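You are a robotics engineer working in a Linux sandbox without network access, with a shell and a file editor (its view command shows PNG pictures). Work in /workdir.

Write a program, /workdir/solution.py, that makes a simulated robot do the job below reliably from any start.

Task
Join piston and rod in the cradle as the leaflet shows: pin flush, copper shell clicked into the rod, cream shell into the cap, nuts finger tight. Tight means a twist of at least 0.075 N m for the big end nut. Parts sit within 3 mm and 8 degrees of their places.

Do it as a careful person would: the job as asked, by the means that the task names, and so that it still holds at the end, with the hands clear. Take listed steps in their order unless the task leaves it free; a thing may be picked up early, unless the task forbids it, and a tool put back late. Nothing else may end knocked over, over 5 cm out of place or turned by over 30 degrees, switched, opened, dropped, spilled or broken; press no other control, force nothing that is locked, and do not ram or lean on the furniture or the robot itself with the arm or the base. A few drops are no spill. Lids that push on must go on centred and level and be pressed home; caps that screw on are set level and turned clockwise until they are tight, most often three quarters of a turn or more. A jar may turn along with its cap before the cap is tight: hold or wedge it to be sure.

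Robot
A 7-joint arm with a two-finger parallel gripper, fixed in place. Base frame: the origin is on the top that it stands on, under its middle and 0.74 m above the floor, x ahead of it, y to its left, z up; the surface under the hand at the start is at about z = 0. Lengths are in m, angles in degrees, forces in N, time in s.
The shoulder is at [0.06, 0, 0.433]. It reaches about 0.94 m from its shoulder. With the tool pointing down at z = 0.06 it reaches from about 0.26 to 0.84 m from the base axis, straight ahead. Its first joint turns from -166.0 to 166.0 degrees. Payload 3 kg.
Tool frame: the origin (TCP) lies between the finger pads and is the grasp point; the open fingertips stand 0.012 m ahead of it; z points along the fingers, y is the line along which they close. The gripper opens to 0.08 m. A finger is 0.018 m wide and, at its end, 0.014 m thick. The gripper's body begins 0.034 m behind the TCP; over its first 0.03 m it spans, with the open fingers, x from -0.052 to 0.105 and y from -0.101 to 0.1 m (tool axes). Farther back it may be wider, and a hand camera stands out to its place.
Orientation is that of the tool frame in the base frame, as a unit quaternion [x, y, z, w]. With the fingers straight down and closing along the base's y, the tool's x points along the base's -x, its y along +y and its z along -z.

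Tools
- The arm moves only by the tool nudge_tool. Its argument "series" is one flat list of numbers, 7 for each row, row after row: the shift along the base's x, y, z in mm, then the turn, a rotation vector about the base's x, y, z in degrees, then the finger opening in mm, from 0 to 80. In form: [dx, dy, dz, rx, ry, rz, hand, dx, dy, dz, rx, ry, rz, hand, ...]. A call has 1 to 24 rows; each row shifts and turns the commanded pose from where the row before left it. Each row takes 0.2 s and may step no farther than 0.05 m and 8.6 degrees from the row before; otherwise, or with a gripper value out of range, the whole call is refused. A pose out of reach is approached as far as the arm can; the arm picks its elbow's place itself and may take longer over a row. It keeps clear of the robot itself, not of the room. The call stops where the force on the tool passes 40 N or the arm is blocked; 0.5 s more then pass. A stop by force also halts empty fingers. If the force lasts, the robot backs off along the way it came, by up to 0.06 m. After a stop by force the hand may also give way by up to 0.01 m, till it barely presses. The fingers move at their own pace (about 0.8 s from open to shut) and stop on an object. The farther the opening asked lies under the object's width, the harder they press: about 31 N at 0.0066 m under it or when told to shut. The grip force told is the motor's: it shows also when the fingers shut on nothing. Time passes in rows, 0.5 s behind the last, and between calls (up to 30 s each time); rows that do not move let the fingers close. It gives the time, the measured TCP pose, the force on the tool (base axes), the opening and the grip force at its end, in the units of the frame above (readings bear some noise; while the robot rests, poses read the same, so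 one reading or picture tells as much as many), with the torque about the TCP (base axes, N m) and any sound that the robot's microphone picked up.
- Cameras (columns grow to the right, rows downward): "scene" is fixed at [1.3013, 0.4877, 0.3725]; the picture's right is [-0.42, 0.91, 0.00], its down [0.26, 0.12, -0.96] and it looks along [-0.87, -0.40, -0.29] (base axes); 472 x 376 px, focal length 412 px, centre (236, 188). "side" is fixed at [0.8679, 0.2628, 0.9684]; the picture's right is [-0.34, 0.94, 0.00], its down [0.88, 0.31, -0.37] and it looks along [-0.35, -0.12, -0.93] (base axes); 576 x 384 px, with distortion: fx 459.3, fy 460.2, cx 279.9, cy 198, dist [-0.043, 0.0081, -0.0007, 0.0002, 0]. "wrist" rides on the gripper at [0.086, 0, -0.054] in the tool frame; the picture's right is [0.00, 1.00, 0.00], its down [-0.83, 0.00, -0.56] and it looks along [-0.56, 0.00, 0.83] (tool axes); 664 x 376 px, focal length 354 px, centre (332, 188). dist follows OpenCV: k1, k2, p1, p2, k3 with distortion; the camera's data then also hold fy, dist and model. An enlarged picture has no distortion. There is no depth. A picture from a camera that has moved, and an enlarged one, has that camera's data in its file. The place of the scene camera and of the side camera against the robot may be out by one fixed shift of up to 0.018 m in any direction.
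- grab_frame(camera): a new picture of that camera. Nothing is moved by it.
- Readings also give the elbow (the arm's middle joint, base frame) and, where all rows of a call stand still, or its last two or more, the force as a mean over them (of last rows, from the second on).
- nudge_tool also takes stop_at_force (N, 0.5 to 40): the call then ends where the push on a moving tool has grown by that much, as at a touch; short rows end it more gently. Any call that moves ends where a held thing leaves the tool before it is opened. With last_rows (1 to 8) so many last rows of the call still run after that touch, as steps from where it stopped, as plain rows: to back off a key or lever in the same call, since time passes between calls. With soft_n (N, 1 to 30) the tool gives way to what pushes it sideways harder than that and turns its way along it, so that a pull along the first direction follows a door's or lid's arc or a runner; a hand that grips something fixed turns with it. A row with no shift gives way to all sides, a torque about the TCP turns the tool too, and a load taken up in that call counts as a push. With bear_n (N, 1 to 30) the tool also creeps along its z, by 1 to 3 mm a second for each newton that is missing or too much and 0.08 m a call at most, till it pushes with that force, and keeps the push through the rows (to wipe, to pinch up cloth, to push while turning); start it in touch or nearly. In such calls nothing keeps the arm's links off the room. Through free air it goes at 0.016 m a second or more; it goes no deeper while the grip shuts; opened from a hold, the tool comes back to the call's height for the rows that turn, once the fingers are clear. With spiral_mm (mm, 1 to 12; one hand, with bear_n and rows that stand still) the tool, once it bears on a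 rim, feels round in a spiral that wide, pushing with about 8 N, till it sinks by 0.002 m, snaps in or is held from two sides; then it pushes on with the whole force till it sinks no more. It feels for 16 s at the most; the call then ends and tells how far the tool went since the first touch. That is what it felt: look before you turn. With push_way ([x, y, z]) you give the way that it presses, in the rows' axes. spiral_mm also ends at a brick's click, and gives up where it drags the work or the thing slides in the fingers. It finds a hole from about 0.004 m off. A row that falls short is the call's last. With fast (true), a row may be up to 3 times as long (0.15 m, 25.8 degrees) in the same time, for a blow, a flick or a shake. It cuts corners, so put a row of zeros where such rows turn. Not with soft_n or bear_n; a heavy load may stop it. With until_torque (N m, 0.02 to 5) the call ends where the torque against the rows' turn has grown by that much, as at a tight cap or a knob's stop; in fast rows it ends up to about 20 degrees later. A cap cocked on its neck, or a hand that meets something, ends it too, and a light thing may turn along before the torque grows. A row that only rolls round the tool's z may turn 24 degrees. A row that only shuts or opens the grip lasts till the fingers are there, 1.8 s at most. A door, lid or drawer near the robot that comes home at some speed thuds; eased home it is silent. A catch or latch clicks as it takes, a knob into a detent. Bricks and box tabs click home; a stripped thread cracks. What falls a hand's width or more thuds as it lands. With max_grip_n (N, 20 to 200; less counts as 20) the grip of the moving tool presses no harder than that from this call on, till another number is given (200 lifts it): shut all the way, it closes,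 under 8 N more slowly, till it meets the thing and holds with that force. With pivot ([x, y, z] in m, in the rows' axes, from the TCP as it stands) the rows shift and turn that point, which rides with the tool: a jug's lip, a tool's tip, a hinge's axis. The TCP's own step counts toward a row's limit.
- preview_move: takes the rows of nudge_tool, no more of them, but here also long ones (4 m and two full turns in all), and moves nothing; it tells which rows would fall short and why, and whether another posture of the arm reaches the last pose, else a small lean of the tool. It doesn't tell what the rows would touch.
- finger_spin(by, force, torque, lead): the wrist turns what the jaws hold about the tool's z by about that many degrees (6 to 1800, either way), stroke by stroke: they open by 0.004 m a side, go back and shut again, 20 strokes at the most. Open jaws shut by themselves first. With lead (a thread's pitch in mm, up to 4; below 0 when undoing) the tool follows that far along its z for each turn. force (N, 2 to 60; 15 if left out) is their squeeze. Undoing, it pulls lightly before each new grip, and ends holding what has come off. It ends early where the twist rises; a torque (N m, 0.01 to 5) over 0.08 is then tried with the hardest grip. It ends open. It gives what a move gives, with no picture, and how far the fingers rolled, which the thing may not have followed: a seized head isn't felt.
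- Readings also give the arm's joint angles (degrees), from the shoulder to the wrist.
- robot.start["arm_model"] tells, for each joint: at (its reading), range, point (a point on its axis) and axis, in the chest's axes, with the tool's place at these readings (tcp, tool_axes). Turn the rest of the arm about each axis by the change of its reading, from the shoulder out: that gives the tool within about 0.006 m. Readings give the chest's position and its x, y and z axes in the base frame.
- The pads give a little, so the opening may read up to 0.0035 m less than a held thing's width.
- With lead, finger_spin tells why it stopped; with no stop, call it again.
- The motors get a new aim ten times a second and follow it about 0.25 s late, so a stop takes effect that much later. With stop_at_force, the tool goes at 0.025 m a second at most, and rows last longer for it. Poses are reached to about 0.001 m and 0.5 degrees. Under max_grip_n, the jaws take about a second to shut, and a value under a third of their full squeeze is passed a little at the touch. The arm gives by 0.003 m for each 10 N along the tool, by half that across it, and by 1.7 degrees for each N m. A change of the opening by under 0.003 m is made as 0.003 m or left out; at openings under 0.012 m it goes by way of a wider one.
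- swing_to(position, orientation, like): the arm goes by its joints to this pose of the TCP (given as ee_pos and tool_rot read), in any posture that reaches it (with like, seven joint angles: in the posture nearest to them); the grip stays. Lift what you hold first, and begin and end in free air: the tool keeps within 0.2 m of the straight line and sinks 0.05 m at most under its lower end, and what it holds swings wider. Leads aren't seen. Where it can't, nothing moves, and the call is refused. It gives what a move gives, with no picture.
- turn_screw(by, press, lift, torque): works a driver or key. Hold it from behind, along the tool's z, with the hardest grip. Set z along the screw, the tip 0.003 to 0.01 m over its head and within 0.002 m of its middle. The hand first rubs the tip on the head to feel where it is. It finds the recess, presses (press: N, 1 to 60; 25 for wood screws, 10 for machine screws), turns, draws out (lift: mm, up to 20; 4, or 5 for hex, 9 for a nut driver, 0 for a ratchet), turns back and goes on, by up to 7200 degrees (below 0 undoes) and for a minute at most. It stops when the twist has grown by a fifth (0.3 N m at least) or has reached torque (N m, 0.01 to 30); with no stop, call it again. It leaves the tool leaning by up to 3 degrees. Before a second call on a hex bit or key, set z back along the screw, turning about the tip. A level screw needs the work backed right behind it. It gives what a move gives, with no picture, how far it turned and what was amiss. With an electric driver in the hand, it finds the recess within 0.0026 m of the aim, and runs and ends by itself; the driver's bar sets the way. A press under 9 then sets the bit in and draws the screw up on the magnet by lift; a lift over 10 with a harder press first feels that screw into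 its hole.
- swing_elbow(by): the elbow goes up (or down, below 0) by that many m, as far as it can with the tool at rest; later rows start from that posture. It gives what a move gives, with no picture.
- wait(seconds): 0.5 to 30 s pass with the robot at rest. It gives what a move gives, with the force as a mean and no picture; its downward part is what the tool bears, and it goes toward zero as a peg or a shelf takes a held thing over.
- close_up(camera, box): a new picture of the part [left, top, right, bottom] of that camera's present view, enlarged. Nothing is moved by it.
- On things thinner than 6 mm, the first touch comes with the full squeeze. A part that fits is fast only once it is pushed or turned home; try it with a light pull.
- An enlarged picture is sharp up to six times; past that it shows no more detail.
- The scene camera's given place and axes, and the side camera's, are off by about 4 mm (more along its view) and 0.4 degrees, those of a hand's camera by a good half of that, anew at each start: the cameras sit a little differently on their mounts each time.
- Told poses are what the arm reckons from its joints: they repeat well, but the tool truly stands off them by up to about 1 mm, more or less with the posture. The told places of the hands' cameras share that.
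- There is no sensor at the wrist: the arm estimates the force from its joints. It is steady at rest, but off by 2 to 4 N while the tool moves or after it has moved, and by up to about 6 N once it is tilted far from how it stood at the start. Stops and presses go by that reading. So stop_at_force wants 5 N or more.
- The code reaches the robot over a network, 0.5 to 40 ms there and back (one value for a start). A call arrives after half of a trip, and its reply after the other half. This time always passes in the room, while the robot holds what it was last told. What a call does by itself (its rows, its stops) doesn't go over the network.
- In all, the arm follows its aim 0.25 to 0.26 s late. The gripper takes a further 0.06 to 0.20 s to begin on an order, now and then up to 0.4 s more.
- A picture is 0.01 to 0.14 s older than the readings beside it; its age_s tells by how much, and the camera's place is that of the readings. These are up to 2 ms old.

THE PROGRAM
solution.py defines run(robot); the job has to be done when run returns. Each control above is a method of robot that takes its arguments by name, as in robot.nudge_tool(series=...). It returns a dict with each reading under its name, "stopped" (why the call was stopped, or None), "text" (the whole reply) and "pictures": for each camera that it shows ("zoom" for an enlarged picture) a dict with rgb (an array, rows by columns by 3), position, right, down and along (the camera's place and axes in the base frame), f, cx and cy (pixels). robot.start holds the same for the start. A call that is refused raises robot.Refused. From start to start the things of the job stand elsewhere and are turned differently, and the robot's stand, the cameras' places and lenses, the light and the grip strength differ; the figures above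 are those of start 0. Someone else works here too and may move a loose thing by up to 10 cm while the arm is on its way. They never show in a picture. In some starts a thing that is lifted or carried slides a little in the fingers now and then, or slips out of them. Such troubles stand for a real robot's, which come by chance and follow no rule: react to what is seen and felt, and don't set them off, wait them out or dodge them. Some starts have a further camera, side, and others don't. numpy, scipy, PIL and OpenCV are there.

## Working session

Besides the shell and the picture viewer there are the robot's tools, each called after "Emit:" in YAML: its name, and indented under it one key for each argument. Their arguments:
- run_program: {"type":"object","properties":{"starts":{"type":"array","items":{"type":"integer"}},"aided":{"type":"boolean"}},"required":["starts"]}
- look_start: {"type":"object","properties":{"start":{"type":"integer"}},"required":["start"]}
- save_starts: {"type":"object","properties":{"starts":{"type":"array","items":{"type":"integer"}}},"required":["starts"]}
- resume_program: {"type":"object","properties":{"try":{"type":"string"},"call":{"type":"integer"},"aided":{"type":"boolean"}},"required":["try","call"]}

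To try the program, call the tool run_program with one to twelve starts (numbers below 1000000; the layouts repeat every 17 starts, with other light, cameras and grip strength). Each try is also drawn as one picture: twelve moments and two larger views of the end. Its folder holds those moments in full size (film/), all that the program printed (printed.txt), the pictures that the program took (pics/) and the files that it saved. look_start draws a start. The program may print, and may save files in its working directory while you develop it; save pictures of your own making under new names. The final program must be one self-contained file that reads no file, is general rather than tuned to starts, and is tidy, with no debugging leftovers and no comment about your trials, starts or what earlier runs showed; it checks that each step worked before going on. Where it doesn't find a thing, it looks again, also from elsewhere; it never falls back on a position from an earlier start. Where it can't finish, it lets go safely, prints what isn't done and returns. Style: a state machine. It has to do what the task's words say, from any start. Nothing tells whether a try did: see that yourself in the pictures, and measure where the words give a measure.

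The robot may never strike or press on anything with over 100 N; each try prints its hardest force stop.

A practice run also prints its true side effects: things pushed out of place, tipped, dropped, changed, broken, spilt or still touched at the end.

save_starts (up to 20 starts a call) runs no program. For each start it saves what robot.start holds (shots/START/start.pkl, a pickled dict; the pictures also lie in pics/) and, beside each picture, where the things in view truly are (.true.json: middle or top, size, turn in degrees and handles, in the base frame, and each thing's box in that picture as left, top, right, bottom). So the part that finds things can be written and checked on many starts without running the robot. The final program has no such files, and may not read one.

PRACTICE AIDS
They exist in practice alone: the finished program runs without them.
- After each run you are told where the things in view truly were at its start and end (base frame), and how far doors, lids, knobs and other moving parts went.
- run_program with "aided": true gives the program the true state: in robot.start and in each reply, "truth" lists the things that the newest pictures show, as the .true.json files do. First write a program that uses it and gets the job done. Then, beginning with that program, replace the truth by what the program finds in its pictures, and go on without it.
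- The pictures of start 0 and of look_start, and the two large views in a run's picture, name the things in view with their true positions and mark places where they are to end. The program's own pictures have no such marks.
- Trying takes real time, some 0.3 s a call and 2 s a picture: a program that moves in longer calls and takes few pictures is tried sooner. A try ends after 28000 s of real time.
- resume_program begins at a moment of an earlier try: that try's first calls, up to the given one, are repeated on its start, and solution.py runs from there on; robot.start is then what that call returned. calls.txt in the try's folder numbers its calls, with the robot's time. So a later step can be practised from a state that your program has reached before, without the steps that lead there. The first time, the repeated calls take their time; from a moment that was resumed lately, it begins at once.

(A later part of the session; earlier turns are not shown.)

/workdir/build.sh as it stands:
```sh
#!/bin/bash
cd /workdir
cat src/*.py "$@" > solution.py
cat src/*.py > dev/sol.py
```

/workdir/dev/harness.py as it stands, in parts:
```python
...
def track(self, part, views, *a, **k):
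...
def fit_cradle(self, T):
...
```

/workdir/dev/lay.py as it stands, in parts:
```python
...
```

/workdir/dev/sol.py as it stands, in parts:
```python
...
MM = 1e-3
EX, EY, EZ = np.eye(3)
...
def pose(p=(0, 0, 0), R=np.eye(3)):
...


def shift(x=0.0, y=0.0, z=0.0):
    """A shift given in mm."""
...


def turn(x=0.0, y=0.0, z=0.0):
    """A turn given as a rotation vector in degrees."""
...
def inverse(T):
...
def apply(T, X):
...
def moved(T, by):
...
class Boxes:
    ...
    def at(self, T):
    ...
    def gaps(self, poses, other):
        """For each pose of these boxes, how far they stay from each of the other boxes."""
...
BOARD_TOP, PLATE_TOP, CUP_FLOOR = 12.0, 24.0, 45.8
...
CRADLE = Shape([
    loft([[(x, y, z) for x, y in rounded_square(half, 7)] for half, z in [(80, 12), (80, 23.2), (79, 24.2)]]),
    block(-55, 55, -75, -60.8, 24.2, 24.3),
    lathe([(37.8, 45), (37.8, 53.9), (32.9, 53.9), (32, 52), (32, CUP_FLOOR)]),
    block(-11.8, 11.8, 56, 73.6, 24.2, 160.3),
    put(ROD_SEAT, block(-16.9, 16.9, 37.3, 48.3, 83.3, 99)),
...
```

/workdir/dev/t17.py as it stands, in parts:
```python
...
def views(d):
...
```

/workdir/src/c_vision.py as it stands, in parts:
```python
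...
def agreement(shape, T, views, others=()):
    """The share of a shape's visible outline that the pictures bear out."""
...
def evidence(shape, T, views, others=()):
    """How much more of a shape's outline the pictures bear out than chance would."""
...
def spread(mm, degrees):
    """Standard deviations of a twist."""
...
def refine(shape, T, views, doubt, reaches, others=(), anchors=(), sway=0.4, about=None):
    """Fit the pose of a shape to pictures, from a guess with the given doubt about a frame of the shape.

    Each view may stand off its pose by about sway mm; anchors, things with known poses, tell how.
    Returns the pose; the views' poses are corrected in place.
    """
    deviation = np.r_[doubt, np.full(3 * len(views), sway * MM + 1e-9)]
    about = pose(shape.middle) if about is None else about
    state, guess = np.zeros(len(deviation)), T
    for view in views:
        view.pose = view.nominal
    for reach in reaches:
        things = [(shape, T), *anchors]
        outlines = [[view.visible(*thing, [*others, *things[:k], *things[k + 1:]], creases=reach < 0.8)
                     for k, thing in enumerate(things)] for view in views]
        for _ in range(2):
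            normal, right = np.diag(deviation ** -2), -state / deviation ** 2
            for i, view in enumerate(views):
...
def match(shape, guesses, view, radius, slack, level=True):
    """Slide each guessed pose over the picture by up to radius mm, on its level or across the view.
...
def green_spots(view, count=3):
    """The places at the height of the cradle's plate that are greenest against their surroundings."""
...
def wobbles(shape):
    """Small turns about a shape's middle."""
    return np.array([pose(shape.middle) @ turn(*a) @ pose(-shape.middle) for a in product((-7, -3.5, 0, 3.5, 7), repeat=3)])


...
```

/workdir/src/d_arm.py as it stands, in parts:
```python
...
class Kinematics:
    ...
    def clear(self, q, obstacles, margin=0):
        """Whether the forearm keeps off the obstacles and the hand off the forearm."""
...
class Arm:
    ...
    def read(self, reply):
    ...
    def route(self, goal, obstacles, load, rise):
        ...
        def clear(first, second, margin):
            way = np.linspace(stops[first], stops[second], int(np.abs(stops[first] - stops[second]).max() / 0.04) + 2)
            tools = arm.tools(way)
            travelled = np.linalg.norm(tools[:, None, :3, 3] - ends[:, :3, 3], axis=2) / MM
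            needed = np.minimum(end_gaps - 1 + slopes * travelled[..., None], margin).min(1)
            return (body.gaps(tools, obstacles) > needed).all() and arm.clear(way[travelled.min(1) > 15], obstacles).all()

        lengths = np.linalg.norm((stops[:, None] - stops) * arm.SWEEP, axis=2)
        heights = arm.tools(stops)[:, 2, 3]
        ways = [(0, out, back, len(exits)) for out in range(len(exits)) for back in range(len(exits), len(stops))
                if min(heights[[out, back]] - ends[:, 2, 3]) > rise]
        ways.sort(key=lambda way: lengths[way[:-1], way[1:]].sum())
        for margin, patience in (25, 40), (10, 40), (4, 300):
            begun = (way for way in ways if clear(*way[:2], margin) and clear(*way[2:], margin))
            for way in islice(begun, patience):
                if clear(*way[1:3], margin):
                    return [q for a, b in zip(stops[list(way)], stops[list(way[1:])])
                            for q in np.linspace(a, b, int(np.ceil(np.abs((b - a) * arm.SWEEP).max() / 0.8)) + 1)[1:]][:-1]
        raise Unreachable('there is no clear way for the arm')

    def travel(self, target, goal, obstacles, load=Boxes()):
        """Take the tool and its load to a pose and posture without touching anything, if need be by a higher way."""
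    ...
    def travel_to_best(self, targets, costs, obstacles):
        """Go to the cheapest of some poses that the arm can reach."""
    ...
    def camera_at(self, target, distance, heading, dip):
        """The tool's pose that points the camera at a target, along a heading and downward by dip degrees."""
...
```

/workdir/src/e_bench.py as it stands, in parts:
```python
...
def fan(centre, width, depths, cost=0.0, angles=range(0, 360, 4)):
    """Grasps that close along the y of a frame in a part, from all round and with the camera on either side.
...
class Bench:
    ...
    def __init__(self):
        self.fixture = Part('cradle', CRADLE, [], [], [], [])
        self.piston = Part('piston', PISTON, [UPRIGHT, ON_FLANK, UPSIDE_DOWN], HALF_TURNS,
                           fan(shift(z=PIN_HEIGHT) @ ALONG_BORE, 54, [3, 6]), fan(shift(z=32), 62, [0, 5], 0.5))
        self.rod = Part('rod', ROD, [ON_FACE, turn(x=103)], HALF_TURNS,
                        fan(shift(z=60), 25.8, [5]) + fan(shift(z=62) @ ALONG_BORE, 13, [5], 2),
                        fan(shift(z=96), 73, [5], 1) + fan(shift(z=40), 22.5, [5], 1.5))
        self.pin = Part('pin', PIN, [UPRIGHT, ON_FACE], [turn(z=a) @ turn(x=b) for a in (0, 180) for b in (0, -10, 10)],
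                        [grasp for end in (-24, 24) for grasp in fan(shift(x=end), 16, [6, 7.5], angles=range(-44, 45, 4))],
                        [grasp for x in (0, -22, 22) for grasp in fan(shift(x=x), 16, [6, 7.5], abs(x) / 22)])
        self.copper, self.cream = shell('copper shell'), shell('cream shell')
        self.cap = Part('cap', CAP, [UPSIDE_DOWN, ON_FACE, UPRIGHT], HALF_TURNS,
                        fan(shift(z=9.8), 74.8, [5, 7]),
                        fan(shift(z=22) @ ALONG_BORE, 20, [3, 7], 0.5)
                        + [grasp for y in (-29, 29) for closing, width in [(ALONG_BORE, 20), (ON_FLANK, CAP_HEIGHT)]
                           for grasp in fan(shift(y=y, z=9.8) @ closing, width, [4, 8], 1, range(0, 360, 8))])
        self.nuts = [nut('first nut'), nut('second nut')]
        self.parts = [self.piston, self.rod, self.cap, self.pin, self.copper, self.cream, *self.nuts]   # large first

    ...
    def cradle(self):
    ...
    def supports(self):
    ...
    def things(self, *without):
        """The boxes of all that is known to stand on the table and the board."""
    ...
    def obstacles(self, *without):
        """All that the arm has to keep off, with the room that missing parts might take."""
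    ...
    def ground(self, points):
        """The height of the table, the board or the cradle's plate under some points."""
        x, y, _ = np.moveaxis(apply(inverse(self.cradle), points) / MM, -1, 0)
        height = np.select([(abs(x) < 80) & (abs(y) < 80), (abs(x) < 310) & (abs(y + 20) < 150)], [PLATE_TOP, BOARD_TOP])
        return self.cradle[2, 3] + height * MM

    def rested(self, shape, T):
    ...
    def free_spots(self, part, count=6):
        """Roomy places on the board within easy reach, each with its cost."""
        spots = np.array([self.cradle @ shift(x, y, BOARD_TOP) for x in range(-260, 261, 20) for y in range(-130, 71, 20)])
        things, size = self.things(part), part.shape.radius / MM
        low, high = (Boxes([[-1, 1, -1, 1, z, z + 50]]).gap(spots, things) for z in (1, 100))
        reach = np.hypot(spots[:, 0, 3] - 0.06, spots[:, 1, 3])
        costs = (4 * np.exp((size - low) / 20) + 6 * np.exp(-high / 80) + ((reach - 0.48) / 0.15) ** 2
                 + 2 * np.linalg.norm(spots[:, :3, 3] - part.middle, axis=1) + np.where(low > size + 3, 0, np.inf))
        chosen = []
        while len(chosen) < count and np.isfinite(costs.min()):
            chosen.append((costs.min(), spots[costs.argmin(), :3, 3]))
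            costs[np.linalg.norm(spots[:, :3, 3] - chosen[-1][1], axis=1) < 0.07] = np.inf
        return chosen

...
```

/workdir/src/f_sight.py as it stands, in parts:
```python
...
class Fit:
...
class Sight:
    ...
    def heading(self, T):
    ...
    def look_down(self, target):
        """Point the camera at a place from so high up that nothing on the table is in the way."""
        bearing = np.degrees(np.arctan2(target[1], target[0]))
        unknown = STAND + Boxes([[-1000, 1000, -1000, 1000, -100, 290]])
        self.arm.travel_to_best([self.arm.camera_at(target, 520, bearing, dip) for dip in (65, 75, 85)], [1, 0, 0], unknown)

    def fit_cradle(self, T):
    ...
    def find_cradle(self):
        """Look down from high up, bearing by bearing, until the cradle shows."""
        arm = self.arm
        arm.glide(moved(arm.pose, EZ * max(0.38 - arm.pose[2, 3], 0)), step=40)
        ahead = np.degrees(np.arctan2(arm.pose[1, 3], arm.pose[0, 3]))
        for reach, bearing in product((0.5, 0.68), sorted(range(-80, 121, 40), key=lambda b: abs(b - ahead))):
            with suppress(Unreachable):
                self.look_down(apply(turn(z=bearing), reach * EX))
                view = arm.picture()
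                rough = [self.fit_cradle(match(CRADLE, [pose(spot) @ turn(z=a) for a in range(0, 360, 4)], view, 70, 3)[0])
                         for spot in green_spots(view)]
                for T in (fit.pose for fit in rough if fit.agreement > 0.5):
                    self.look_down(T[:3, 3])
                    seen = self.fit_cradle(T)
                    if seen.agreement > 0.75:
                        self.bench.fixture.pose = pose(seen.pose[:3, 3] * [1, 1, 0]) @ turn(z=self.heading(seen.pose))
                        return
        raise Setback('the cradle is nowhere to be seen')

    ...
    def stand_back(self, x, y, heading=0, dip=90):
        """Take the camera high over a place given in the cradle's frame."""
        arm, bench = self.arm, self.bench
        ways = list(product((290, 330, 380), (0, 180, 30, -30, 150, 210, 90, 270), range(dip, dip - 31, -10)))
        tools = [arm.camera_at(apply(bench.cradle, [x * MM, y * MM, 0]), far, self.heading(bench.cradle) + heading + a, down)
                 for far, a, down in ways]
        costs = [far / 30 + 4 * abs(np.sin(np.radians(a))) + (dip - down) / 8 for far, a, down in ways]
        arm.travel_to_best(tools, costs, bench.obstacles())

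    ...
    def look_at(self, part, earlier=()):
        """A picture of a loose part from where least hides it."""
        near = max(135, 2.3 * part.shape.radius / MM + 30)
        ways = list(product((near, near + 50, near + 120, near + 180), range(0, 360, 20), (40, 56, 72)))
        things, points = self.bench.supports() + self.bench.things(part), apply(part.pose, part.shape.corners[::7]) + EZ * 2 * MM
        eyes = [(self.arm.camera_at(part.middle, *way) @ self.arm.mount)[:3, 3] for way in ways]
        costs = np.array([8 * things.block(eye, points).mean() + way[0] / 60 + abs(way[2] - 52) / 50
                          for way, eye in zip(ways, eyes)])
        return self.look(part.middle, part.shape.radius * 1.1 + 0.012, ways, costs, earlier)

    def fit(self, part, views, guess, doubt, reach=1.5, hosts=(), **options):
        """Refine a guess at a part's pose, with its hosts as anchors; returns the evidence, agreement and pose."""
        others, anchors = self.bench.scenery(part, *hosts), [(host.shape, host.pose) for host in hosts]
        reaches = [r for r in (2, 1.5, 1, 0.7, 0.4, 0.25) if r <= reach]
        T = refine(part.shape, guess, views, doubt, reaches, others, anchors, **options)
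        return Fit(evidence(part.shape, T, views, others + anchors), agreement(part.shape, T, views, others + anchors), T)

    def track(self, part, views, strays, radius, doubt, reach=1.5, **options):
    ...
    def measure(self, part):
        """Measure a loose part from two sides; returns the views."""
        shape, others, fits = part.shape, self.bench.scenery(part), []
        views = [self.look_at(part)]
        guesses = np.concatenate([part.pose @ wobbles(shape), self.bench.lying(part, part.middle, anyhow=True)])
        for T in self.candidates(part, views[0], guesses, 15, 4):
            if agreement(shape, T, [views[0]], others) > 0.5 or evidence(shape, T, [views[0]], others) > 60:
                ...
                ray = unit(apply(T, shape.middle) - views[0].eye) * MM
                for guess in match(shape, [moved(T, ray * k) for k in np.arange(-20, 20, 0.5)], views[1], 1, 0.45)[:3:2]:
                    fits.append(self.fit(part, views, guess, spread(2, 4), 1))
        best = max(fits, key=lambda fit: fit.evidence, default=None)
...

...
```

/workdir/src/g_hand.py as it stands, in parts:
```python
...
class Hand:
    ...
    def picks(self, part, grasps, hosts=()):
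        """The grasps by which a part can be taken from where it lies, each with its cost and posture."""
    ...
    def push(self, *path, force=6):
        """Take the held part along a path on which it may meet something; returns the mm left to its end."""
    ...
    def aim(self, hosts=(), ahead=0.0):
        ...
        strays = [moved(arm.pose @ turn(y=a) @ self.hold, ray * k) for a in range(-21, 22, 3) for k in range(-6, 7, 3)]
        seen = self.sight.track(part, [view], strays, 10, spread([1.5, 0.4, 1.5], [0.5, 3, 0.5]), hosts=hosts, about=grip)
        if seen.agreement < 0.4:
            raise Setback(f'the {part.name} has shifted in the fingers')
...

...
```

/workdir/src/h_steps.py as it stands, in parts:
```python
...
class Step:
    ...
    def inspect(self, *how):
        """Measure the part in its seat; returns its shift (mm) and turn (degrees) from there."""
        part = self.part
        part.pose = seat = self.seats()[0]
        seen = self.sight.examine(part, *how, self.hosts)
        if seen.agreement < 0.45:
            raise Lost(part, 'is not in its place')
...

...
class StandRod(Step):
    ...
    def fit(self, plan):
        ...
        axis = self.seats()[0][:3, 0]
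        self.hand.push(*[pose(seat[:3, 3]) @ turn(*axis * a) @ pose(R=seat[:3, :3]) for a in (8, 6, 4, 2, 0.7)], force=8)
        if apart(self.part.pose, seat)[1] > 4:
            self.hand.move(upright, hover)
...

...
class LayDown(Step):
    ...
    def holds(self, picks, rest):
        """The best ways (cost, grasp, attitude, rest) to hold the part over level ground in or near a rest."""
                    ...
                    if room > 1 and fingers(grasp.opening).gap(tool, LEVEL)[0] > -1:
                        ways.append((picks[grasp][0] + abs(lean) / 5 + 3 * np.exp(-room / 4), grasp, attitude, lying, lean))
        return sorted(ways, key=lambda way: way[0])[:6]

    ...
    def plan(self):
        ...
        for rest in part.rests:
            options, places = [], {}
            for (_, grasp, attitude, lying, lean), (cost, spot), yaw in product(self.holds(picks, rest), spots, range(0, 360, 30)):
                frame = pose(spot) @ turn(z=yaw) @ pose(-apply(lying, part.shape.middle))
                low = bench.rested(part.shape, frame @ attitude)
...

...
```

```bash
cd /workdir && cat dev/ed.py && cat > /tmp/wrap.py <<'EOF'
def sub(path, old, new):
    s = open(path).read()
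    assert s.count(old) == 1, (path, old, s.count(old))
    open(path, 'w').write(s.replace(old, new))

sub('src/c_vision.py', """    return np.array([pose(shape.middle) @ turn(*a) @ pose(-shape.middle) for a in product((-7, -3.5, 0, 3.5, 7), repeat=3)])
""", """    about = pose(shape.middle)
    return np.array([about @ turn(*a) @ inverse(about) for a in product((-7, -3.5, 0, 3.5, 7), repeat=3)])
""")
sub('src/d_arm.py', """            return (body.gaps(tools, obstacles) > needed).all() and arm.clear(way[travelled.min(1) > 15], obstacles).all()
""", """            between = way[travelled.min(1) > 15]
            return (body.gaps(tools, obstacles) > needed).all() and arm.clear(between, obstacles).all()

        def leg(first, second):
            return np.linspace(first, second, int(np.ceil(np.abs((second - first) * arm.SWEEP).max() / 0.8)) + 1)[1:]
""")
sub('src/d_arm.py', """                    return [q for a, b in zip(stops[list(way)], stops[list(way[1:])])
                            for q in np.linspace(a, b, int(np.ceil(np.abs((b - a) * arm.SWEEP).max() / 0.8)) + 1)[1:]][:-1]
""", """                    return [q for a, b in zip(way, way[1:]) for q in leg(stops[a], stops[b])][:-1]
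""")
sub('src/e_bench.py', """                        [grasp for end in (-24, 24) for grasp in fan(shift(x=end), 16, [6, 7.5], angles=range(-44, 45, 4))],
""", """                        [grasp for x in (-24, 24) for grasp in fan(shift(x=x), 16, [6, 7.5], angles=range(-44, 45, 4))],
""")
sub('src/e_bench.py', """        height = np.select([(abs(x) < 80) & (abs(y) < 80), (abs(x) < 310) & (abs(y + 20) < 150)], [PLATE_TOP, BOARD_TOP])
        return self.cradle[2, 3] + height * MM
""", """        on_plate, on_board = (abs(x) < 80) & (abs(y) < 80), (abs(x) < 310) & (abs(y + 20) < 150)
        return self.cradle[2, 3] + np.select([on_plate, on_board], [PLATE_TOP, BOARD_TOP]) * MM
""")
sub('src/e_bench.py', """        spots = np.array([self.cradle @ shift(x, y, BOARD_TOP) for x in range(-260, 261, 20) for y in range(-130, 71, 20)])
""", """        grid = product(range(-260, 261, 20), range(-130, 71, 20))
        spots = np.array([self.cradle @ shift(x, y, BOARD_TOP) for x, y in grid])
""")
sub('src/f_sight.py', """        self.arm.travel_to_best([self.arm.camera_at(target, 520, bearing, dip) for dip in (65, 75, 85)], [1, 0, 0], unknown)
""", """        tools = [self.arm.camera_at(target, 520, bearing, dip) for dip in (65, 75, 85)]
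        self.arm.travel_to_best(tools, [1, 0, 0], unknown)
""")
sub('src/f_sight.py', """                rough = [self.fit_cradle(match(CRADLE, [pose(spot) @ turn(z=a) for a in range(0, 360, 4)], view, 70, 3)[0])
                         for spot in green_spots(view)]
""", """                guesses = [[pose(spot) @ turn(z=a) for a in range(0, 360, 4)] for spot in green_spots(view)]
                rough = [self.fit_cradle(match(CRADLE, turns, view, 70, 3)[0]) for turns in guesses]
""")
sub('src/f_sight.py', """        tools = [arm.camera_at(apply(bench.cradle, [x * MM, y * MM, 0]), far, self.heading(bench.cradle) + heading + a, down)
                 for far, a, down in ways]
""", """        target, ahead = apply(bench.cradle, [x * MM, y * MM, 0]), self.heading(bench.cradle) + heading
        tools = [arm.camera_at(target, far, ahead + a, down) for far, a, down in ways]
""")
sub('src/f_sight.py', """        things, points = self.bench.supports() + self.bench.things(part), apply(part.pose, part.shape.corners[::7]) + EZ * 2 * MM
""", """        things = self.bench.supports() + self.bench.things(part)
        points = apply(part.pose, part.shape.corners[::7]) + EZ * 2 * MM
""")
sub('src/f_sight.py', """        return Fit(evidence(part.shape, T, views, others + anchors), agreement(part.shape, T, views, others + anchors), T)
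""", """        scene = part.shape, T, views, others + anchors
        return Fit(evidence(*scene), agreement(*scene), T)
""")
sub('src/f_sight.py', """                for guess in match(shape, [moved(T, ray * k) for k in np.arange(-20, 20, 0.5)], views[1], 1, 0.45)[:3:2]:
""", """                depths = [moved(T, ray * k) for k in np.arange(-20, 20, 0.5)]
                for guess in match(shape, depths, views[1], 1, 0.45)[:3:2]:
""")
sub('src/g_hand.py', """        part = self.part
        try:
            self.arm.travel(place @ inverse(self.hold), posture, self.bench.obstacles(part), part.shape.boxes.at(self.hold))
""", """        load = self.part.shape.boxes.at(self.hold)
        try:
            self.arm.travel(place @ inverse(self.hold), posture, self.bench.obstacles(self.part), load)
""")
sub('src/g_hand.py', """        seen = self.sight.track(part, [view], strays, 10, spread([1.5, 0.4, 1.5], [0.5, 3, 0.5]), hosts=hosts, about=grip)
""", """        doubt = spread([1.5, 0.4, 1.5], [0.5, 3, 0.5])
        seen = self.sight.track(part, [view], strays, 10, doubt, hosts=hosts, about=grip)
""")
sub('src/h_steps.py', """        self.hand.push(*[pose(seat[:3, 3]) @ turn(*axis * a) @ pose(R=seat[:3, :3]) for a in (8, 6, 4, 2, 0.7)], force=8)
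""", """        leaning = [pose(seat[:3, 3]) @ turn(*axis * a) @ pose(R=seat[:3, :3]) for a in (8, 6, 4, 2, 0.7)]
        self.hand.push(*leaning, force=8)
""")
sub('src/h_steps.py', """                        ways.append((picks[grasp][0] + abs(lean) / 5 + 3 * np.exp(-room / 4), grasp, attitude, lying, lean))
""", """                        cost = picks[grasp][0] + abs(lean) / 5 + 3 * np.exp(-room / 4)
                        ways.append((cost, grasp, attitude, lying, lean))
""")
sub('src/h_steps.py', """            options, places = [], {}
            for (_, grasp, attitude, lying, lean), (cost, spot), yaw in product(self.holds(picks, rest), spots, range(0, 360, 30)):
""", """            options, places, holds = [], {}, self.holds(picks, rest)
            for (_, grasp, attitude, lying, lean), (cost, spot), yaw in product(holds, spots, range(0, 360, 30)):
""")
EOF
python3 /tmp/wrap.py && awk 'length>120{print FILENAME":"FNR": "length}' src/*.py; ./build.sh && cat dev/harness.py && cat dev/sum.py && cat dev/nuts.py
```

```text
def sub(path, old, new, n=1):
    s=open(path).read()
    assert s.count(old)>=1, (path, old)
    open(path,'w').write(s.replace(old,new,n))
def between(path, a, b, new):
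    s=open(path).read()
    i=s.index(a); j=s.index(b,i+1) if b else len(s)
    open(path,'w').write(s[:i]+new+s[j:])


# ======================= dev harness
import pickle, time, os, sys, traceback
from PIL import Image
np.set_printoptions(precision=2, suppress=True, linewidth=200)
BASE_CALLS = 0
class Proxy:
    def __init__(self, robot, n):
        self._r, self.n, self.start, self.Refused = robot, n, robot.start, robot.Refused
        self.truth = {}
    def __getattr__(self, name):
        def f(**a):
            self.n += 1
            t = time.time()
            r = getattr(self._r, name)(**a)
            if name not in ('close_up', 'grab_frame'):
                ser = np.reshape(a['series'], (-1, 7)) if 'series' in a else None
                opts = {k: v for k, v in a.items() if k not in ('series', 'position', 'orientation', 'like')}
                std = ('clock', 'ee_pos', 'tool_rot', 'force', 'wrist_torque', 'opening', 'grasp_force', 'joint', 'elbow', 'chest', 'truth', 'mean force', 'stops so far')
                extra = [l for l in r['text'].splitlines() if not l.startswith(std) and l != r['stopped']]
                if VERBOSE and name != 'swing_to' or extra or r['stopped']:
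                    print(f' #{self.n} {name}', '' if ser is None else f'{ser[:, :6].sum(0)} g{ser[-1, 6]:.0f}', opts or '',
                      np.array(r['ee_pos']) * 1000, 'F', r['force'], 'T', r['wrist_torque'], f"o{r['opening']*1000:.1f}/{r['grasp_force']}",
                      np.round(r['joint angles']).astype(int).tolist() if name == 'swing_to' else '', (r['stopped'] or '').replace('the force on the tool changed by as much as was asked; the commanded pose now lies on the row', 'FORCE')[:200], extra or '')
            return r
        return f
VERBOSE = False
def draw(view, things):
    im = np.uint8(np.clip(np.exp(view.tone) - 20, 0, 255))
    for k, (shape, T) in enumerate(things):
        pts, _ = view.visible(shape, T, things[:k] + things[k + 1:], count=500)
        for x, y in view.project(apply(T, pts)):
            im[int(round(y)), int(round(x))] = (255, 0, 255) if k else (0, 255, 0)
    return im
_picture = Arm.picture
def picture(self, *a, **k):
    v = _picture(self, *a, **k); v.n = self.robot.n; return v
Arm.picture = picture
def overlay(self, part, views, T):
    for v in views:
        Image.fromarray(draw(v, [(part.shape, T)] + self.bench.scenery(part))).save(f'ov_{v.n:04d}.jpg', quality=90)
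_track = Sight.track
def track(self, part, views, *a, **k):
    f = _track(self, part, views, *a, **k)
    d = inverse(part.pose) @ f.pose
    print(f'  track {part.name} {[v.n for v in views]} {f.agreement:.2f}/{f.evidence:.0f} moved', (apply(d, part.shape.middle) - part.shape.middle) / MM, Rotation.from_matrix(d[:3, :3]).as_rotvec(degrees=True), 'sway', (views[-1].pose - views[-1].nominal)[:3, 3] / MM)
    overlay(self, part, views, f.pose)
    return f
Sight.track = track
_measure = Sight.measure
def measure(self, part):
    before = part.middle
    try: views = _measure(self, part)
    except Setback as e:
        print('  measure failed', e, self.arm.robot.n, apply(inverse(self.bench.cradle), before) / MM); raise
    o = self.bench.scenery(part)
    print(f'  measure {part.name} {[v.n for v in views]} {agreement(part.shape, part.pose, views, o):.2f}/{evidence(part.shape, part.pose, views, o):.0f}', apply(inverse(self.bench.cradle), part.middle) / MM, 'up', part.pose[2, :3], 'moved', (part.middle - before) / MM)
    overlay(self, part, views, part.pose)
    return views
Sight.measure = measure
_fit_cradle = Sight.fit_cradle
def fit_cradle(self, T):
    f = _fit_cradle(self, T); print('  cradle', self.arm.robot.n, round(f.agreement, 2), f.pose[:3, 3] / MM, round(self.heading(f.pose), 1)); return f
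Sight.fit_cradle = fit_cradle
def save(job):
    a = job.arm
    pickle.dump(dict(start={k: v for k, v in a.robot.start.items() if k != 'truth'}, corr=a.correction, aim=a.aim, grip=a.grip, cradle=job.bench.cradle,
        parts=[(p.pose, p.fitted) for p in job.bench.parts], solids=[p.shape.solids if len(p.shape.solids) != len(q.shape.solids) else None for p, q in zip(job.bench.parts, Bench().parts)]), open(f'state_{a.robot.n}.pkl', 'wb'))
    print('== saved', a.robot.n, 't', a.reply['clock'], 'real', round(time.time() - T0), 'cpu', round(time.process_time()))
T0 = time.time()
def begin(robot, cls, path=None):
    if not path:
        return cls(Proxy(robot, 0))
    st = pickle.load(open('/workdir/runs/' + path, 'rb'))
    p = Proxy(robot, int(path.split('_')[-1][:-4])); now = p.start; p.start = st['start']
    job = cls(p); job.arm.read(now); job.arm.correction, job.arm.aim, job.arm.grip, job.bench.fixture.pose = st['corr'], st['aim'], st['grip'], st['cradle']
    for part, (T, f) in zip(job.bench.parts, st['parts']): part.pose, part.fitted = T, f
    for part, s in zip(job.bench.parts, st['solids']):
        if s: part.shape = Shape(s)
    job.oriented = True
    return job
def from_truth(job, things):
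    b = job.bench; nuts = list(b.nuts)
    names = {'slipper piston': b.piston, 'forged rod': b.rod, 'big end cap': b.cap, 'copper rod shell': b.copper, 'cream cap shell': b.cream, 'bright piston pin': b.pin}
    h = job.sight.heading(b.cradle)
    for t in things:
        p = nuts.pop() if t['name'] == 'big end nut' else names.get(t['name'])
        if not p: continue
        R = turn(z=t['yaw']) @ p.rests[0]
        if p is b.rod: R = turn(z=h + (t['yaw'] - h - 83 + 90) % 180 - 90) @ ON_FACE
        if p is b.pin: R = turn(z=h)
        p.pose = pose(t['centre']) @ R @ pose(-p.shape.middle)
class Dev(Job):
    def choose(self):
        if getattr(self, 'saved', None) != self.arm.robot.n: save(self)
        self.saved = self.arm.robot.n
        return super().choose()
    def fetch(self):
        p = self.plan
        print('plan', type(self.task).__name__, self.task.part.name, f'cost {p.cost:.1f} w{p.grasp.width} skew {p.grasp.skew} tilt {tilt_of(p.tools[0]):.0f} > {tilt_of(p.tools[1]):.0f}', np.degrees(p.pick_posture).round(), np.degrees(p.place_posture).round())
        return super().fetch()
    def recover(self):
        if self.rounds['setbacks'] >= MAX_SETBACKS: return self.leave
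        return super().recover()
MAX_SETBACKS = 8
def run(robot):
    try: begin(robot, Dev).run()
    except Exception: print(traceback.format_exc(), show=True)
def why(job, tools, opening, touched, without=()):
    b = job.bench
    obs = dict(table=TABLE.at(b.cradle), board=BOARD.at(b.cradle), stand=STAND, **{n: B.at(b.cradle) for n, B in dict(rails=RAILS, chocks=CHOCKS, fixture=FIXTURE, bolts=BOLTS, leaflet=LEAFLET).items()}, **{p.name: p.shape.boxes.at(p.pose) for p in b.known(*without)})
    for T in tools:
        out = [(bn, n, round(float(g), 1)) for bn, body in dict(hand=HAND, wrist=WRIST, fingers=fingers(opening)).items() for n, B in obs.items()
               if (g := body.gap(T, B)[0]) < 2.5 and not (bn == 'fingers' and (n in [p.name for p in touched] or n in ('table', 'board') and g > -1.5))]
        print('   ', out, job.arm.kinematics.postures(T, b.obstacles(*without))[1])
import builtins
_log = []
def print(*a, show=False):
    open('log.txt', 'a').write(' '.join(map(str, a)) + '\n')
    if show or str(a[0]).startswith(('Setback', 'Not fitted', 'Piston and', 'In doubt')): builtins.print(*a)
_redness = redness
def redness(v, T):
    r = _redness(v, T); print('  redness', round(float(r), 2)); return r

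def wrap(cls, name, after):
    old = getattr(cls, name)
    def new(self, *a, **k):
        r = old(self, *a, **k); after(self, r, *a, **k); return r
    setattr(cls, name, new)
wrap(Arm, 'press', lambda s, r, target, force: print('press', (s.pose - target)[:3, 3] / MM, s.force, s.snapped))
wrap(Hand, 'push', lambda s, r, *p, **k: print('push', s.part.name, round(r, 2), round(apart(s.part.pose, p[-1])[1], 1)))
wrap(Step, 'inspect', lambda s, r, *a: print('inspect', s.part.name, *r))
wrap(RunNut, 'spin', lambda s, r, by: print('spin', round(by), (inverse(s.seats()[0]) @ s.arm.pose)[:3, 3] / MM, round(s.roll(s.arm.pose)), round(np.degrees(s.arm.q[6]))))
wrap(RunNut, 'locate', lambda s, r: print('nut at', (inverse(s.seats()[0]) @ s.part.pose)[:3, 3] / MM, round(s.roll(s.part.pose), 1)))
"""sum.py RUN: compact summary of the dev logs"""
import sys,glob,re
for d in sorted(glob.glob(f'/workdir/runs/{sys.argv[1]}_*'),key=lambda d:int(d.split('start')[-1])):
    s=int(d.split('start')[-1]); out=[]
    for l in open(d+'/log.txt'):
        if l.startswith('plan'):
            w=l.split(); out.append(w[1][:3]+':'+w[2][:3]+('~' if 'skew (0, 0, 0)' not in l else ''))
        elif l.startswith(('Setback','In doubt','Not fit')): out.append('['+l.strip().replace('Setback: the ','')[:60]+']')
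        elif l.startswith('enter') and '(0, 0)' not in l: out.append('retry'+l.split('(')[1].strip())
        elif l.startswith('Piston and'): out.append('DONE')
        elif 'measure failed' in l: out.append('?')
    print(s,f'L{s%17}',' '.join(out))
"""nuts.py RUNGLOB: the last strokes on each nut"""
import sys,glob,re
for d in sorted(glob.glob(f'/workdir/runs/{sys.argv[1]}')):
    rows=[];cur=None
    for l in open(d+'/log.txt'):
        if l.startswith('plan RunNut'): cur=[];rows.append(cur)
        elif cur is None: continue
        elif 'finger_spin' in l: stop='!' if 'twist' in l else ''
        elif l.startswith('spin'): cur.append(f"s{float(l.split()[1]):.0f}{stop}")
        elif l.startswith('nut at'):
            a=re.match(r'nut at \[(.*)\] (\S+)',l); cur.append(f"({float(a[1].split()[2]):.1f},{float(a[2])%60:.0f})")
    g=re.findall(r'o1[23]\.\d/([\d.]+)',open(d+'/log.txt').read())
    for r in rows:
        if r: print(d.split('start')[-1], sum(x[0]=='s' for x in r), ' '.join(r[-int(sys.argv[2]):]))
```

```bash
cd /workdir/dev && (time timeout 550 python3 fake.py 3 8 14) 2>&1 | tail -20
```

```text
3 OK 64s swings 225 | Sea:pis c3.0 | Sta:rod c3.8 | Ins:pin c4.3 | Lay:cop c3.6 | Cli:cop c2.3 | Lay:cap c3.4 | Cli:cre c0.8 | Lay:cap c4.3 | Fit:cap c2.2 | Lay:fir c3.2 | Run:fir c2.3 | Lay:sec c3.5 | Lay:sec c8.1 | Run:sec c2.3
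8 OK 66s swings 212 | Sea:pis c3.2 | Cle:cop c8.5 skew 8s | Cle:sec c5.9 skew 7s | Sta:rod c3.7 | Ins:pin c3.6 | Cli:cop c3.1 | Lay:cap c5.1 | Cli:cre c1.0 | Lay:cap c7.2 | Fit:cap c1.9 | Lay:fir c3.6 | Run:fir c2.0 | Run:sec c5.0
14 OK 51s swings 196 | Sea:pis c2.5 | Sta:rod c3.9 | Ins:pin c4.5 | Lay:cop c4.7 | Cli:cop c2.0 | Lay:cap c5.2 | Cli:cre c0.9 | Lay:cap c6.9 | Fit:cap c1.9 | Run:fir c2.0 | Lay:sec c4.3 | Run:sec c2.1

real	3m1.808s
user	3m0.242s
sys	0m1.665s
```

```bash
cd /workdir && ./build.sh dev/harness.py
```

```text
(no output)
```

Emit:
run_program:
  starts: [510,511,513,515,518,519,523,524]

```text
start 510: the program ran to its end; ended at 1355 s after 704 calls; force stops 0; side effects: none; picture: runs/031_start510/film.png
truly, at the start (base frame, m): slipper piston middle [0.349, 0.077, 0.036], turned -10.0 degrees; forged rod middle [0.379, -0.038, 0.022], turned -53.0 degrees; bright piston pin middle [0.604, 0.343, 0.02], turned -41.0 degrees; big end cap middle [0.53, 0.027, 0.027], turned 96.0 degrees; copper rod shell middle [0.49, 0.364, 0.023], turned -9.0 degrees; cream cap shell middle [0.545, 0.277, 0.023], turned -100.0 degrees; big end nut middle [0.648, 0.088, 0.007], turned -86.0 degrees; big end nut middle [0.757, 0.368, 0.007], turned -45.0 degrees; piston leaflet middle [0.296, 0.468, 0.133], turned 43.0 degrees; piston cradle middle [0.449, 0.173, 0.089], turned 45.0 degrees; piston job board middle [0.463, 0.159, 0.012], turned 45.0 degrees
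truly, at the end (base frame, m): slipper piston middle [0.449, 0.173, 0.069], turned 44.0 degrees; forged rod middle [0.444, 0.178, 0.132], turned -136.0 degrees; bright piston pin middle [0.449, 0.173, 0.071], turned -46.0 degrees; big end cap middle [0.438, 0.184, 0.19], turned -137.0 degrees; copper rod shell middle [0.441, 0.181, 0.164], turned 44.0 degrees; cream cap shell middle [0.438, 0.184, 0.186], turned -137.0 degrees; big end nut middle [0.458, 0.164, 0.205], turned -123.0 degrees; big end nut middle [0.417, 0.206, 0.198], turned 0.0 degrees; piston cradle middle [0.449, 0.173, 0.089], turned 45.0 degrees; piston job board middle [0.463, 0.159, 0.012], turned 45.0 degrees; piston leaflet middle [0.296, 0.468, 0.133], turned 43.0 degrees
Setback: the cap has slipped out of the fingers.
Piston and rod are joined.

start 511: the program ran to its end; ended at 1338 s after 722 calls; force stops 0; side effects: none; picture: runs/031_start511/film.png
truly, at the start (base frame, m): slipper piston middle [0.181, 0.306, 0.036], turned -27.0 degrees; forged rod middle [0.273, 0.139, 0.022], turned -54.0 degrees; bright piston pin middle [0.498, 0.52, 0.02], turned -43.0 degrees; big end cap middle [0.457, 0.483, 0.027], turned 38.0 degrees; copper rod shell middle [0.562, 0.307, 0.011], turned 152.0 degrees; cream cap shell middle [0.426, 0.439, 0.023], turned 79.0 degrees; big end nut middle [0.488, 0.346, 0.019], turned 69.0 degrees; big end nut middle [0.715, 0.484, 0.007], turned -142.0 degrees; piston job board middle [0.357, 0.336, 0.012], turned 45.0 degrees; piston cradle middle [0.343, 0.35, 0.089], turned 45.0 degrees
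truly, at the end (base frame, m): slipper piston middle [0.343, 0.35, 0.069], turned -136.0 degrees; forged rod middle [0.338, 0.355, 0.132], turned -136.0 degrees; bright piston pin middle [0.343, 0.349, 0.071], turned -46.0 degrees; big end cap middle [0.332, 0.361, 0.19], turned -136.0 degrees; copper rod shell middle [0.335, 0.358, 0.164], turned -136.0 degrees; cream cap shell middle [0.332, 0.361, 0.186], turned -134.0 degrees; big end nut middle [0.311, 0.382, 0.198], turned -2.0 degrees; big end nut middle [0.351, 0.34, 0.205], turned -122.0 degrees; piston cradle middle [0.343, 0.35, 0.089], turned 45.0 degrees; piston job board middle [0.357, 0.336, 0.012], turned 45.0 degrees; piston leaflet middle [0.192, 0.617, 0.133], turned 56.0 degrees
Setback: the cap has slipped out of the fingers.
Piston and rod are joined.

start 513: the program ran to its end; ended at 1842 s after 1277 calls; force stops 0; side effects: wr nut2 on the floor; picture: runs/031_start513/film.png
truly, at the start (base frame, m): slipper piston middle [0.219, 0.31, 0.036], turned 179.0 degrees; forged rod middle [0.345, 0.241, 0.022], turned -9.0 degrees; bright piston pin middle [0.235, 0.67, 0.02], turned 2.0 degrees; big end cap middle [0.434, 0.58, 0.017], turned -51.0 degrees; copper rod shell middle [0.149, 0.565, 0.023], turned 1.0 degrees; cream cap shell middle [0.349, 0.599, 0.023], turned 28.0 degrees; big end nut middle [0.217, 0.57, 0.019], turned 40.0 degrees; big end nut middle [0.435, 0.432, 0.007], turned 175.0 degrees; piston cradle middle [0.245, 0.44, 0.089], turned 90.0 degrees; piston job board middle [0.265, 0.44, 0.012], turned 90.0 degrees
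truly, at the end (base frame, m): slipper piston middle [0.246, 0.44, 0.069], turned 89.0 degrees; forged rod middle [0.238, 0.44, 0.132], turned -91.0 degrees; bright piston pin middle [0.246, 0.44, 0.071], turned 179.0 degrees; big end cap middle [0.23, 0.44, 0.19], turned 89.0 degrees; copper rod shell middle [0.234, 0.44, 0.164], turned -91.0 degrees; cream cap shell middle [0.23, 0.44, 0.186], turned 89.0 degrees; big end nut middle [0.2, 0.44, 0.198], turned 44.0 degrees; big end nut middle [1.253, 1.174, -0.733], turned -178.0 degrees; piston cradle middle [0.245, 0.44, 0.089], turned 90.0 degrees; piston job board middle [0.265, 0.44, 0.012], turned 90.0 degrees; piston leaflet middle [-0.088, 0.463, 0.133], turned 95.0 degrees
Setback: the piston has slipped out of the fingers.
Setback: the copper shell has slipped out of the fingers.
Setback: the second nut has slipped out of the fingers.
Setback: the second nut is nowhere to be seen.
Setback: the second nut is not on its stud.
Setback: the second nut is nowhere to be seen.
Setback: the second nut is not on its stud.
Setback: the second nut is nowhere to be seen.
Not fitted: second nut.

start 515: the program ran to its end; ended at 1749 s after 1019 calls; force stops 0; side effects: none; picture: runs/031_start515/film.png
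truly, at the start (base frame, m): slipper piston middle [0.283, 0.06, 0.036], turned 4.0 degrees; forged rod middle [0.241, -0.095, 0.022], turned -99.0 degrees; bright piston pin middle [0.67, 0.015, 0.02], turned -88.0 degrees; big end cap middle [0.511, -0.122, 0.027], turned -46.0 degrees; copper rod shell middle [0.324, -0.187, 0.01], turned -85.0 degrees; cream cap shell middle [0.591, -0.175, 0.017], turned -153.0 degrees; big end nut middle [0.781, 0.124, 0.007], turned 92.0 degrees; big end nut middle [0.455, -0.196, 0.007], turned -152.0 degrees; piston cradle middle [0.44, 0.005, 0.089], turned 0.0 degrees; piston job board middle [0.44, -0.015, 0.012], turned 0.0 degrees; piston leaflet middle [0.347, 0.318, 0.133], turned -7.0 degrees
truly, at the end (base frame, m): slipper piston middle [0.44, 0.004, 0.069], turned -1.0 degrees; forged rod middle [0.44, 0.012, 0.132], turned 179.0 degrees; bright piston pin middle [0.44, 0.004, 0.071], turned 89.0 degrees; big end cap middle [0.44, 0.02, 0.19], turned -1.0 degrees; copper rod shell middle [0.44, 0.016, 0.164], turned 179.0 degrees; cream cap shell middle [0.44, 0.02, 0.186], turned 180.0 degrees; big end nut middle [0.441, 0.05, 0.197], turned 11.0 degrees; big end nut middle [0.44, -0.008, 0.205], turned -109.0 degrees; piston cradle middle [0.44, 0.005, 0.089], turned 0.0 degrees; piston job board middle [0.44, -0.015, 0.012], turned 0.0 degrees; piston leaflet middle [0.347, 0.318, 0.133], turned -7.0 degrees
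Setback: the rod does not go in.
Setback: the copper shell has slipped out of the fingers.
Setback: the copper shell is nowhere to be seen.
Setback: the cream shell is not where it seemed to be.
Setback: the cream shell has slipped out of the fingers.
Piston and rod are joined.

start 518: the program ran to its end; ended at 1274 s after 644 calls; force stops 0; side effects: none; picture: runs/031_start518/film.png
truly, at the start (base frame, m): slipper piston middle [0.262, 0.134, 0.036], turned 45.0 degrees; forged rod middle [0.344, 0.068, 0.022], turned -51.0 degrees; bright piston pin middle [0.569, 0.449, 0.02], turned -44.0 degrees; big end cap middle [0.54, 0.143, 0.021], turned 66.0 degrees; copper rod shell middle [0.76, 0.427, 0.011], turned 96.0 degrees; cream cap shell middle [0.59, 0.301, 0.023], turned 152.0 degrees; big end nut middle [0.501, 0.343, 0.019], turned -121.0 degrees; big end nut middle [0.36, 0.369, 0.019], turned 117.0 degrees; piston cradle middle [0.414, 0.279, 0.089], turned 45.0 degrees; piston job board middle [0.428, 0.265, 0.012], turned 45.0 degrees
truly, at the end (base frame, m): slipper piston middle [0.414, 0.279, 0.069], turned 44.0 degrees; forged rod middle [0.408, 0.284, 0.132], turned -136.0 degrees; bright piston pin middle [0.414, 0.279, 0.071], turned 134.0 degrees; big end cap middle [0.403, 0.29, 0.19], turned 43.0 degrees; copper rod shell middle [0.405, 0.287, 0.164], turned 44.0 degrees; cream cap shell middle [0.403, 0.29, 0.186], turned 43.0 degrees; big end nut middle [0.382, 0.312, 0.198], turned 120.0 degrees; big end nut middle [0.422, 0.27, 0.205], turned 29.0 degrees; piston cradle middle [0.414, 0.279, 0.089], turned 45.0 degrees; piston job board middle [0.428, 0.265, 0.012], turned 45.0 degrees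; piston leaflet middle [0.18, 0.498, 0.133], turned 50.0 degrees
truly, parts that move: crane pump handle turns from 0 (shut) to 40 (open) degrees: -0 at the start, -0 to -0 on the way, -0 at the end
Piston and rod are joined.

start 519: the program ran to its end; ended at 1314 s after 666 calls; force stops 0; side effects: none; picture: runs/031_start519/film.png
truly, at the start (base frame, m): slipper piston middle [0.505, 0.039, 0.032], turned -63.0 degrees; forged rod middle [0.344, -0.002, 0.022], turned -72.0 degrees; bright piston pin middle [0.569, 0.379, 0.02], turned -43.0 degrees; big end cap middle [0.568, 0.129, 0.027], turned 79.0 degrees; copper rod shell middle [0.636, 0.167, 0.012], turned 38.0 degrees; cream cap shell middle [0.506, 0.303, 0.023], turned -33.0 degrees; big end nut middle [0.539, 0.188, 0.019], turned -108.0 degrees; big end nut middle [0.454, 0.325, 0.019], turned 96.0 degrees
truly, at the end (base frame, m): slipper piston middle [0.414, 0.208, 0.069], turned 45.0 degrees; forged rod middle [0.408, 0.214, 0.132], turned -136.0 degrees; bright piston pin middle [0.413, 0.208, 0.071], turned -46.0 degrees; big end cap middle [0.402, 0.22, 0.19], turned -136.0 degrees; copper rod shell middle [0.405, 0.217, 0.164], turned 44.0 degrees; cream cap shell middle [0.403, 0.219, 0.186], turned 44.0 degrees; big end nut middle [0.422, 0.199, 0.205], turned 177.0 degrees; big end nut middle [0.382, 0.241, 0.197], turned 100.0 degrees; piston cradle middle [0.414, 0.209, 0.089], turned 45.0 degrees; piston job board middle [0.428, 0.195, 0.012], turned 45.0 degrees; piston leaflet middle [0.272, 0.49, 0.133], turned 30.0 degrees
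Piston and rod are joined.

start 523: the program ran to its end; ended at 562 s after 377 calls; force stops 1, the hardest at 48 N; side effects: none; picture: runs/031_start523/film.png
truly, at the start (base frame, m): slipper piston middle [0.34, 0.23, 0.036], turned 90.0 degrees; forged rod middle [0.445, 0.241, 0.022], turned -12.0 degrees; bright piston pin middle [0.335, 0.67, 0.02], turned 3.0 degrees; big end cap middle [0.508, 0.571, 0.027], turned 15.0 degrees; copper rod shell middle [0.36, 0.33, 0.023], turned -92.0 degrees; cream cap shell middle [0.391, 0.575, 0.023], turned -4.0 degrees; big end nut middle [0.466, 0.361, 0.019], turned -14.0 degrees; big end nut middle [0.534, 0.47, 0.007], turned 176.0 degrees; piston leaflet middle [0.087, 0.458, 0.133], turned 89.0 degrees; piston cradle middle [0.345, 0.44, 0.089], turned 90.0 degrees; piston job board middle [0.365, 0.44, 0.012], turned 90.0 degrees
truly, at the end (base frame, m): slipper piston middle [0.326, 0.409, 0.07], turned 118.0 degrees; forged rod middle [0.31, 0.482, 0.033], turned 130.0 degrees; bright piston pin middle [0.335, 0.67, 0.02], turned 0.0 degrees; big end cap middle [0.508, 0.571, 0.027], turned 15.0 degrees; copper rod shell middle [0.361, 0.32, 0.023], turned -86.0 degrees; cream cap shell middle [0.391, 0.575, 0.023], turned -4.0 degrees; big end nut middle [0.466, 0.361, 0.019], turned -14.0 degrees; big end nut middle [0.534, 0.47, 0.007], turned 176.0 degrees; piston cradle middle [0.325, 0.41, 0.089], turned 92.0 degrees; piston job board middle [0.365, 0.44, 0.012], turned 90.0 degrees; piston leaflet middle [0.087, 0.458, 0.133], turned 89.0 degrees
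Setback: the rod has shifted in the fingers.
Setback: the arm was held up: None.
Setback: the rod does not go in.
Setback: the arm was held up: the force on the tool passed its limit at 48 N (the readings are from after the stop); the commanded pose is now the measured one.
Setback: the arm was held up: None.
Setback: the rod is not where it seemed to be.
Setback: the arm finds no way to its goal.
Setback: the arm finds no way to its goal.
Setback: the rod cannot be got at.
Not fitted: rod, pin, copper shell, cream shell, cap, first nut, second nut.

start 524: the program ran to its end; ended at 1232 s after 632 calls; force stops 0; side effects: none; picture: runs/031_start524/film.png
truly, at the start (base frame, m): slipper piston middle [0.277, 0.241, 0.036], turned 45.0 degrees; forged rod middle [0.309, 0.104, 0.022], turned -52.0 degrees; bright piston pin middle [0.534, 0.485, 0.02], turned -42.0 degrees; big end cap middle [0.686, 0.507, 0.015], turned -167.0 degrees; copper rod shell middle [0.457, 0.125, 0.011], turned 102.0 degrees; cream cap shell middle [0.41, 0.176, 0.023], turned -178.0 degrees; big end nut middle [0.538, 0.21, 0.007], turned 69.0 degrees; big end nut middle [0.616, 0.265, 0.007], turned -103.0 degrees; piston cradle middle [0.378, 0.315, 0.089], turned 45.0 degrees; piston leaflet middle [0.198, 0.583, 0.133], turned 36.0 degrees; piston job board middle [0.392, 0.301, 0.012], turned 45.0 degrees
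truly, at the end (base frame, m): slipper piston middle [0.379, 0.314, 0.069], turned 44.0 degrees; forged rod middle [0.373, 0.32, 0.132], turned -136.0 degrees; bright piston pin middle [0.379, 0.314, 0.071], turned 134.0 degrees; big end cap middle [0.367, 0.325, 0.19], turned -136.0 degrees; copper rod shell middle [0.37, 0.323, 0.164], turned -137.0 degrees; cream cap shell middle [0.367, 0.325, 0.186], turned -136.0 degrees; big end nut middle [0.387, 0.305, 0.205], turned 118.0 degrees; big end nut middle [0.346, 0.347, 0.198], turned -120.0 degrees; piston cradle middle [0.378, 0.315, 0.089], turned 45.0 degrees; piston job board middle [0.392, 0.301, 0.012], turned 45.0 degrees; piston leaflet middle [0.198, 0.583, 0.133], turned 36.0 degrees
Piston and rod are joined.
```

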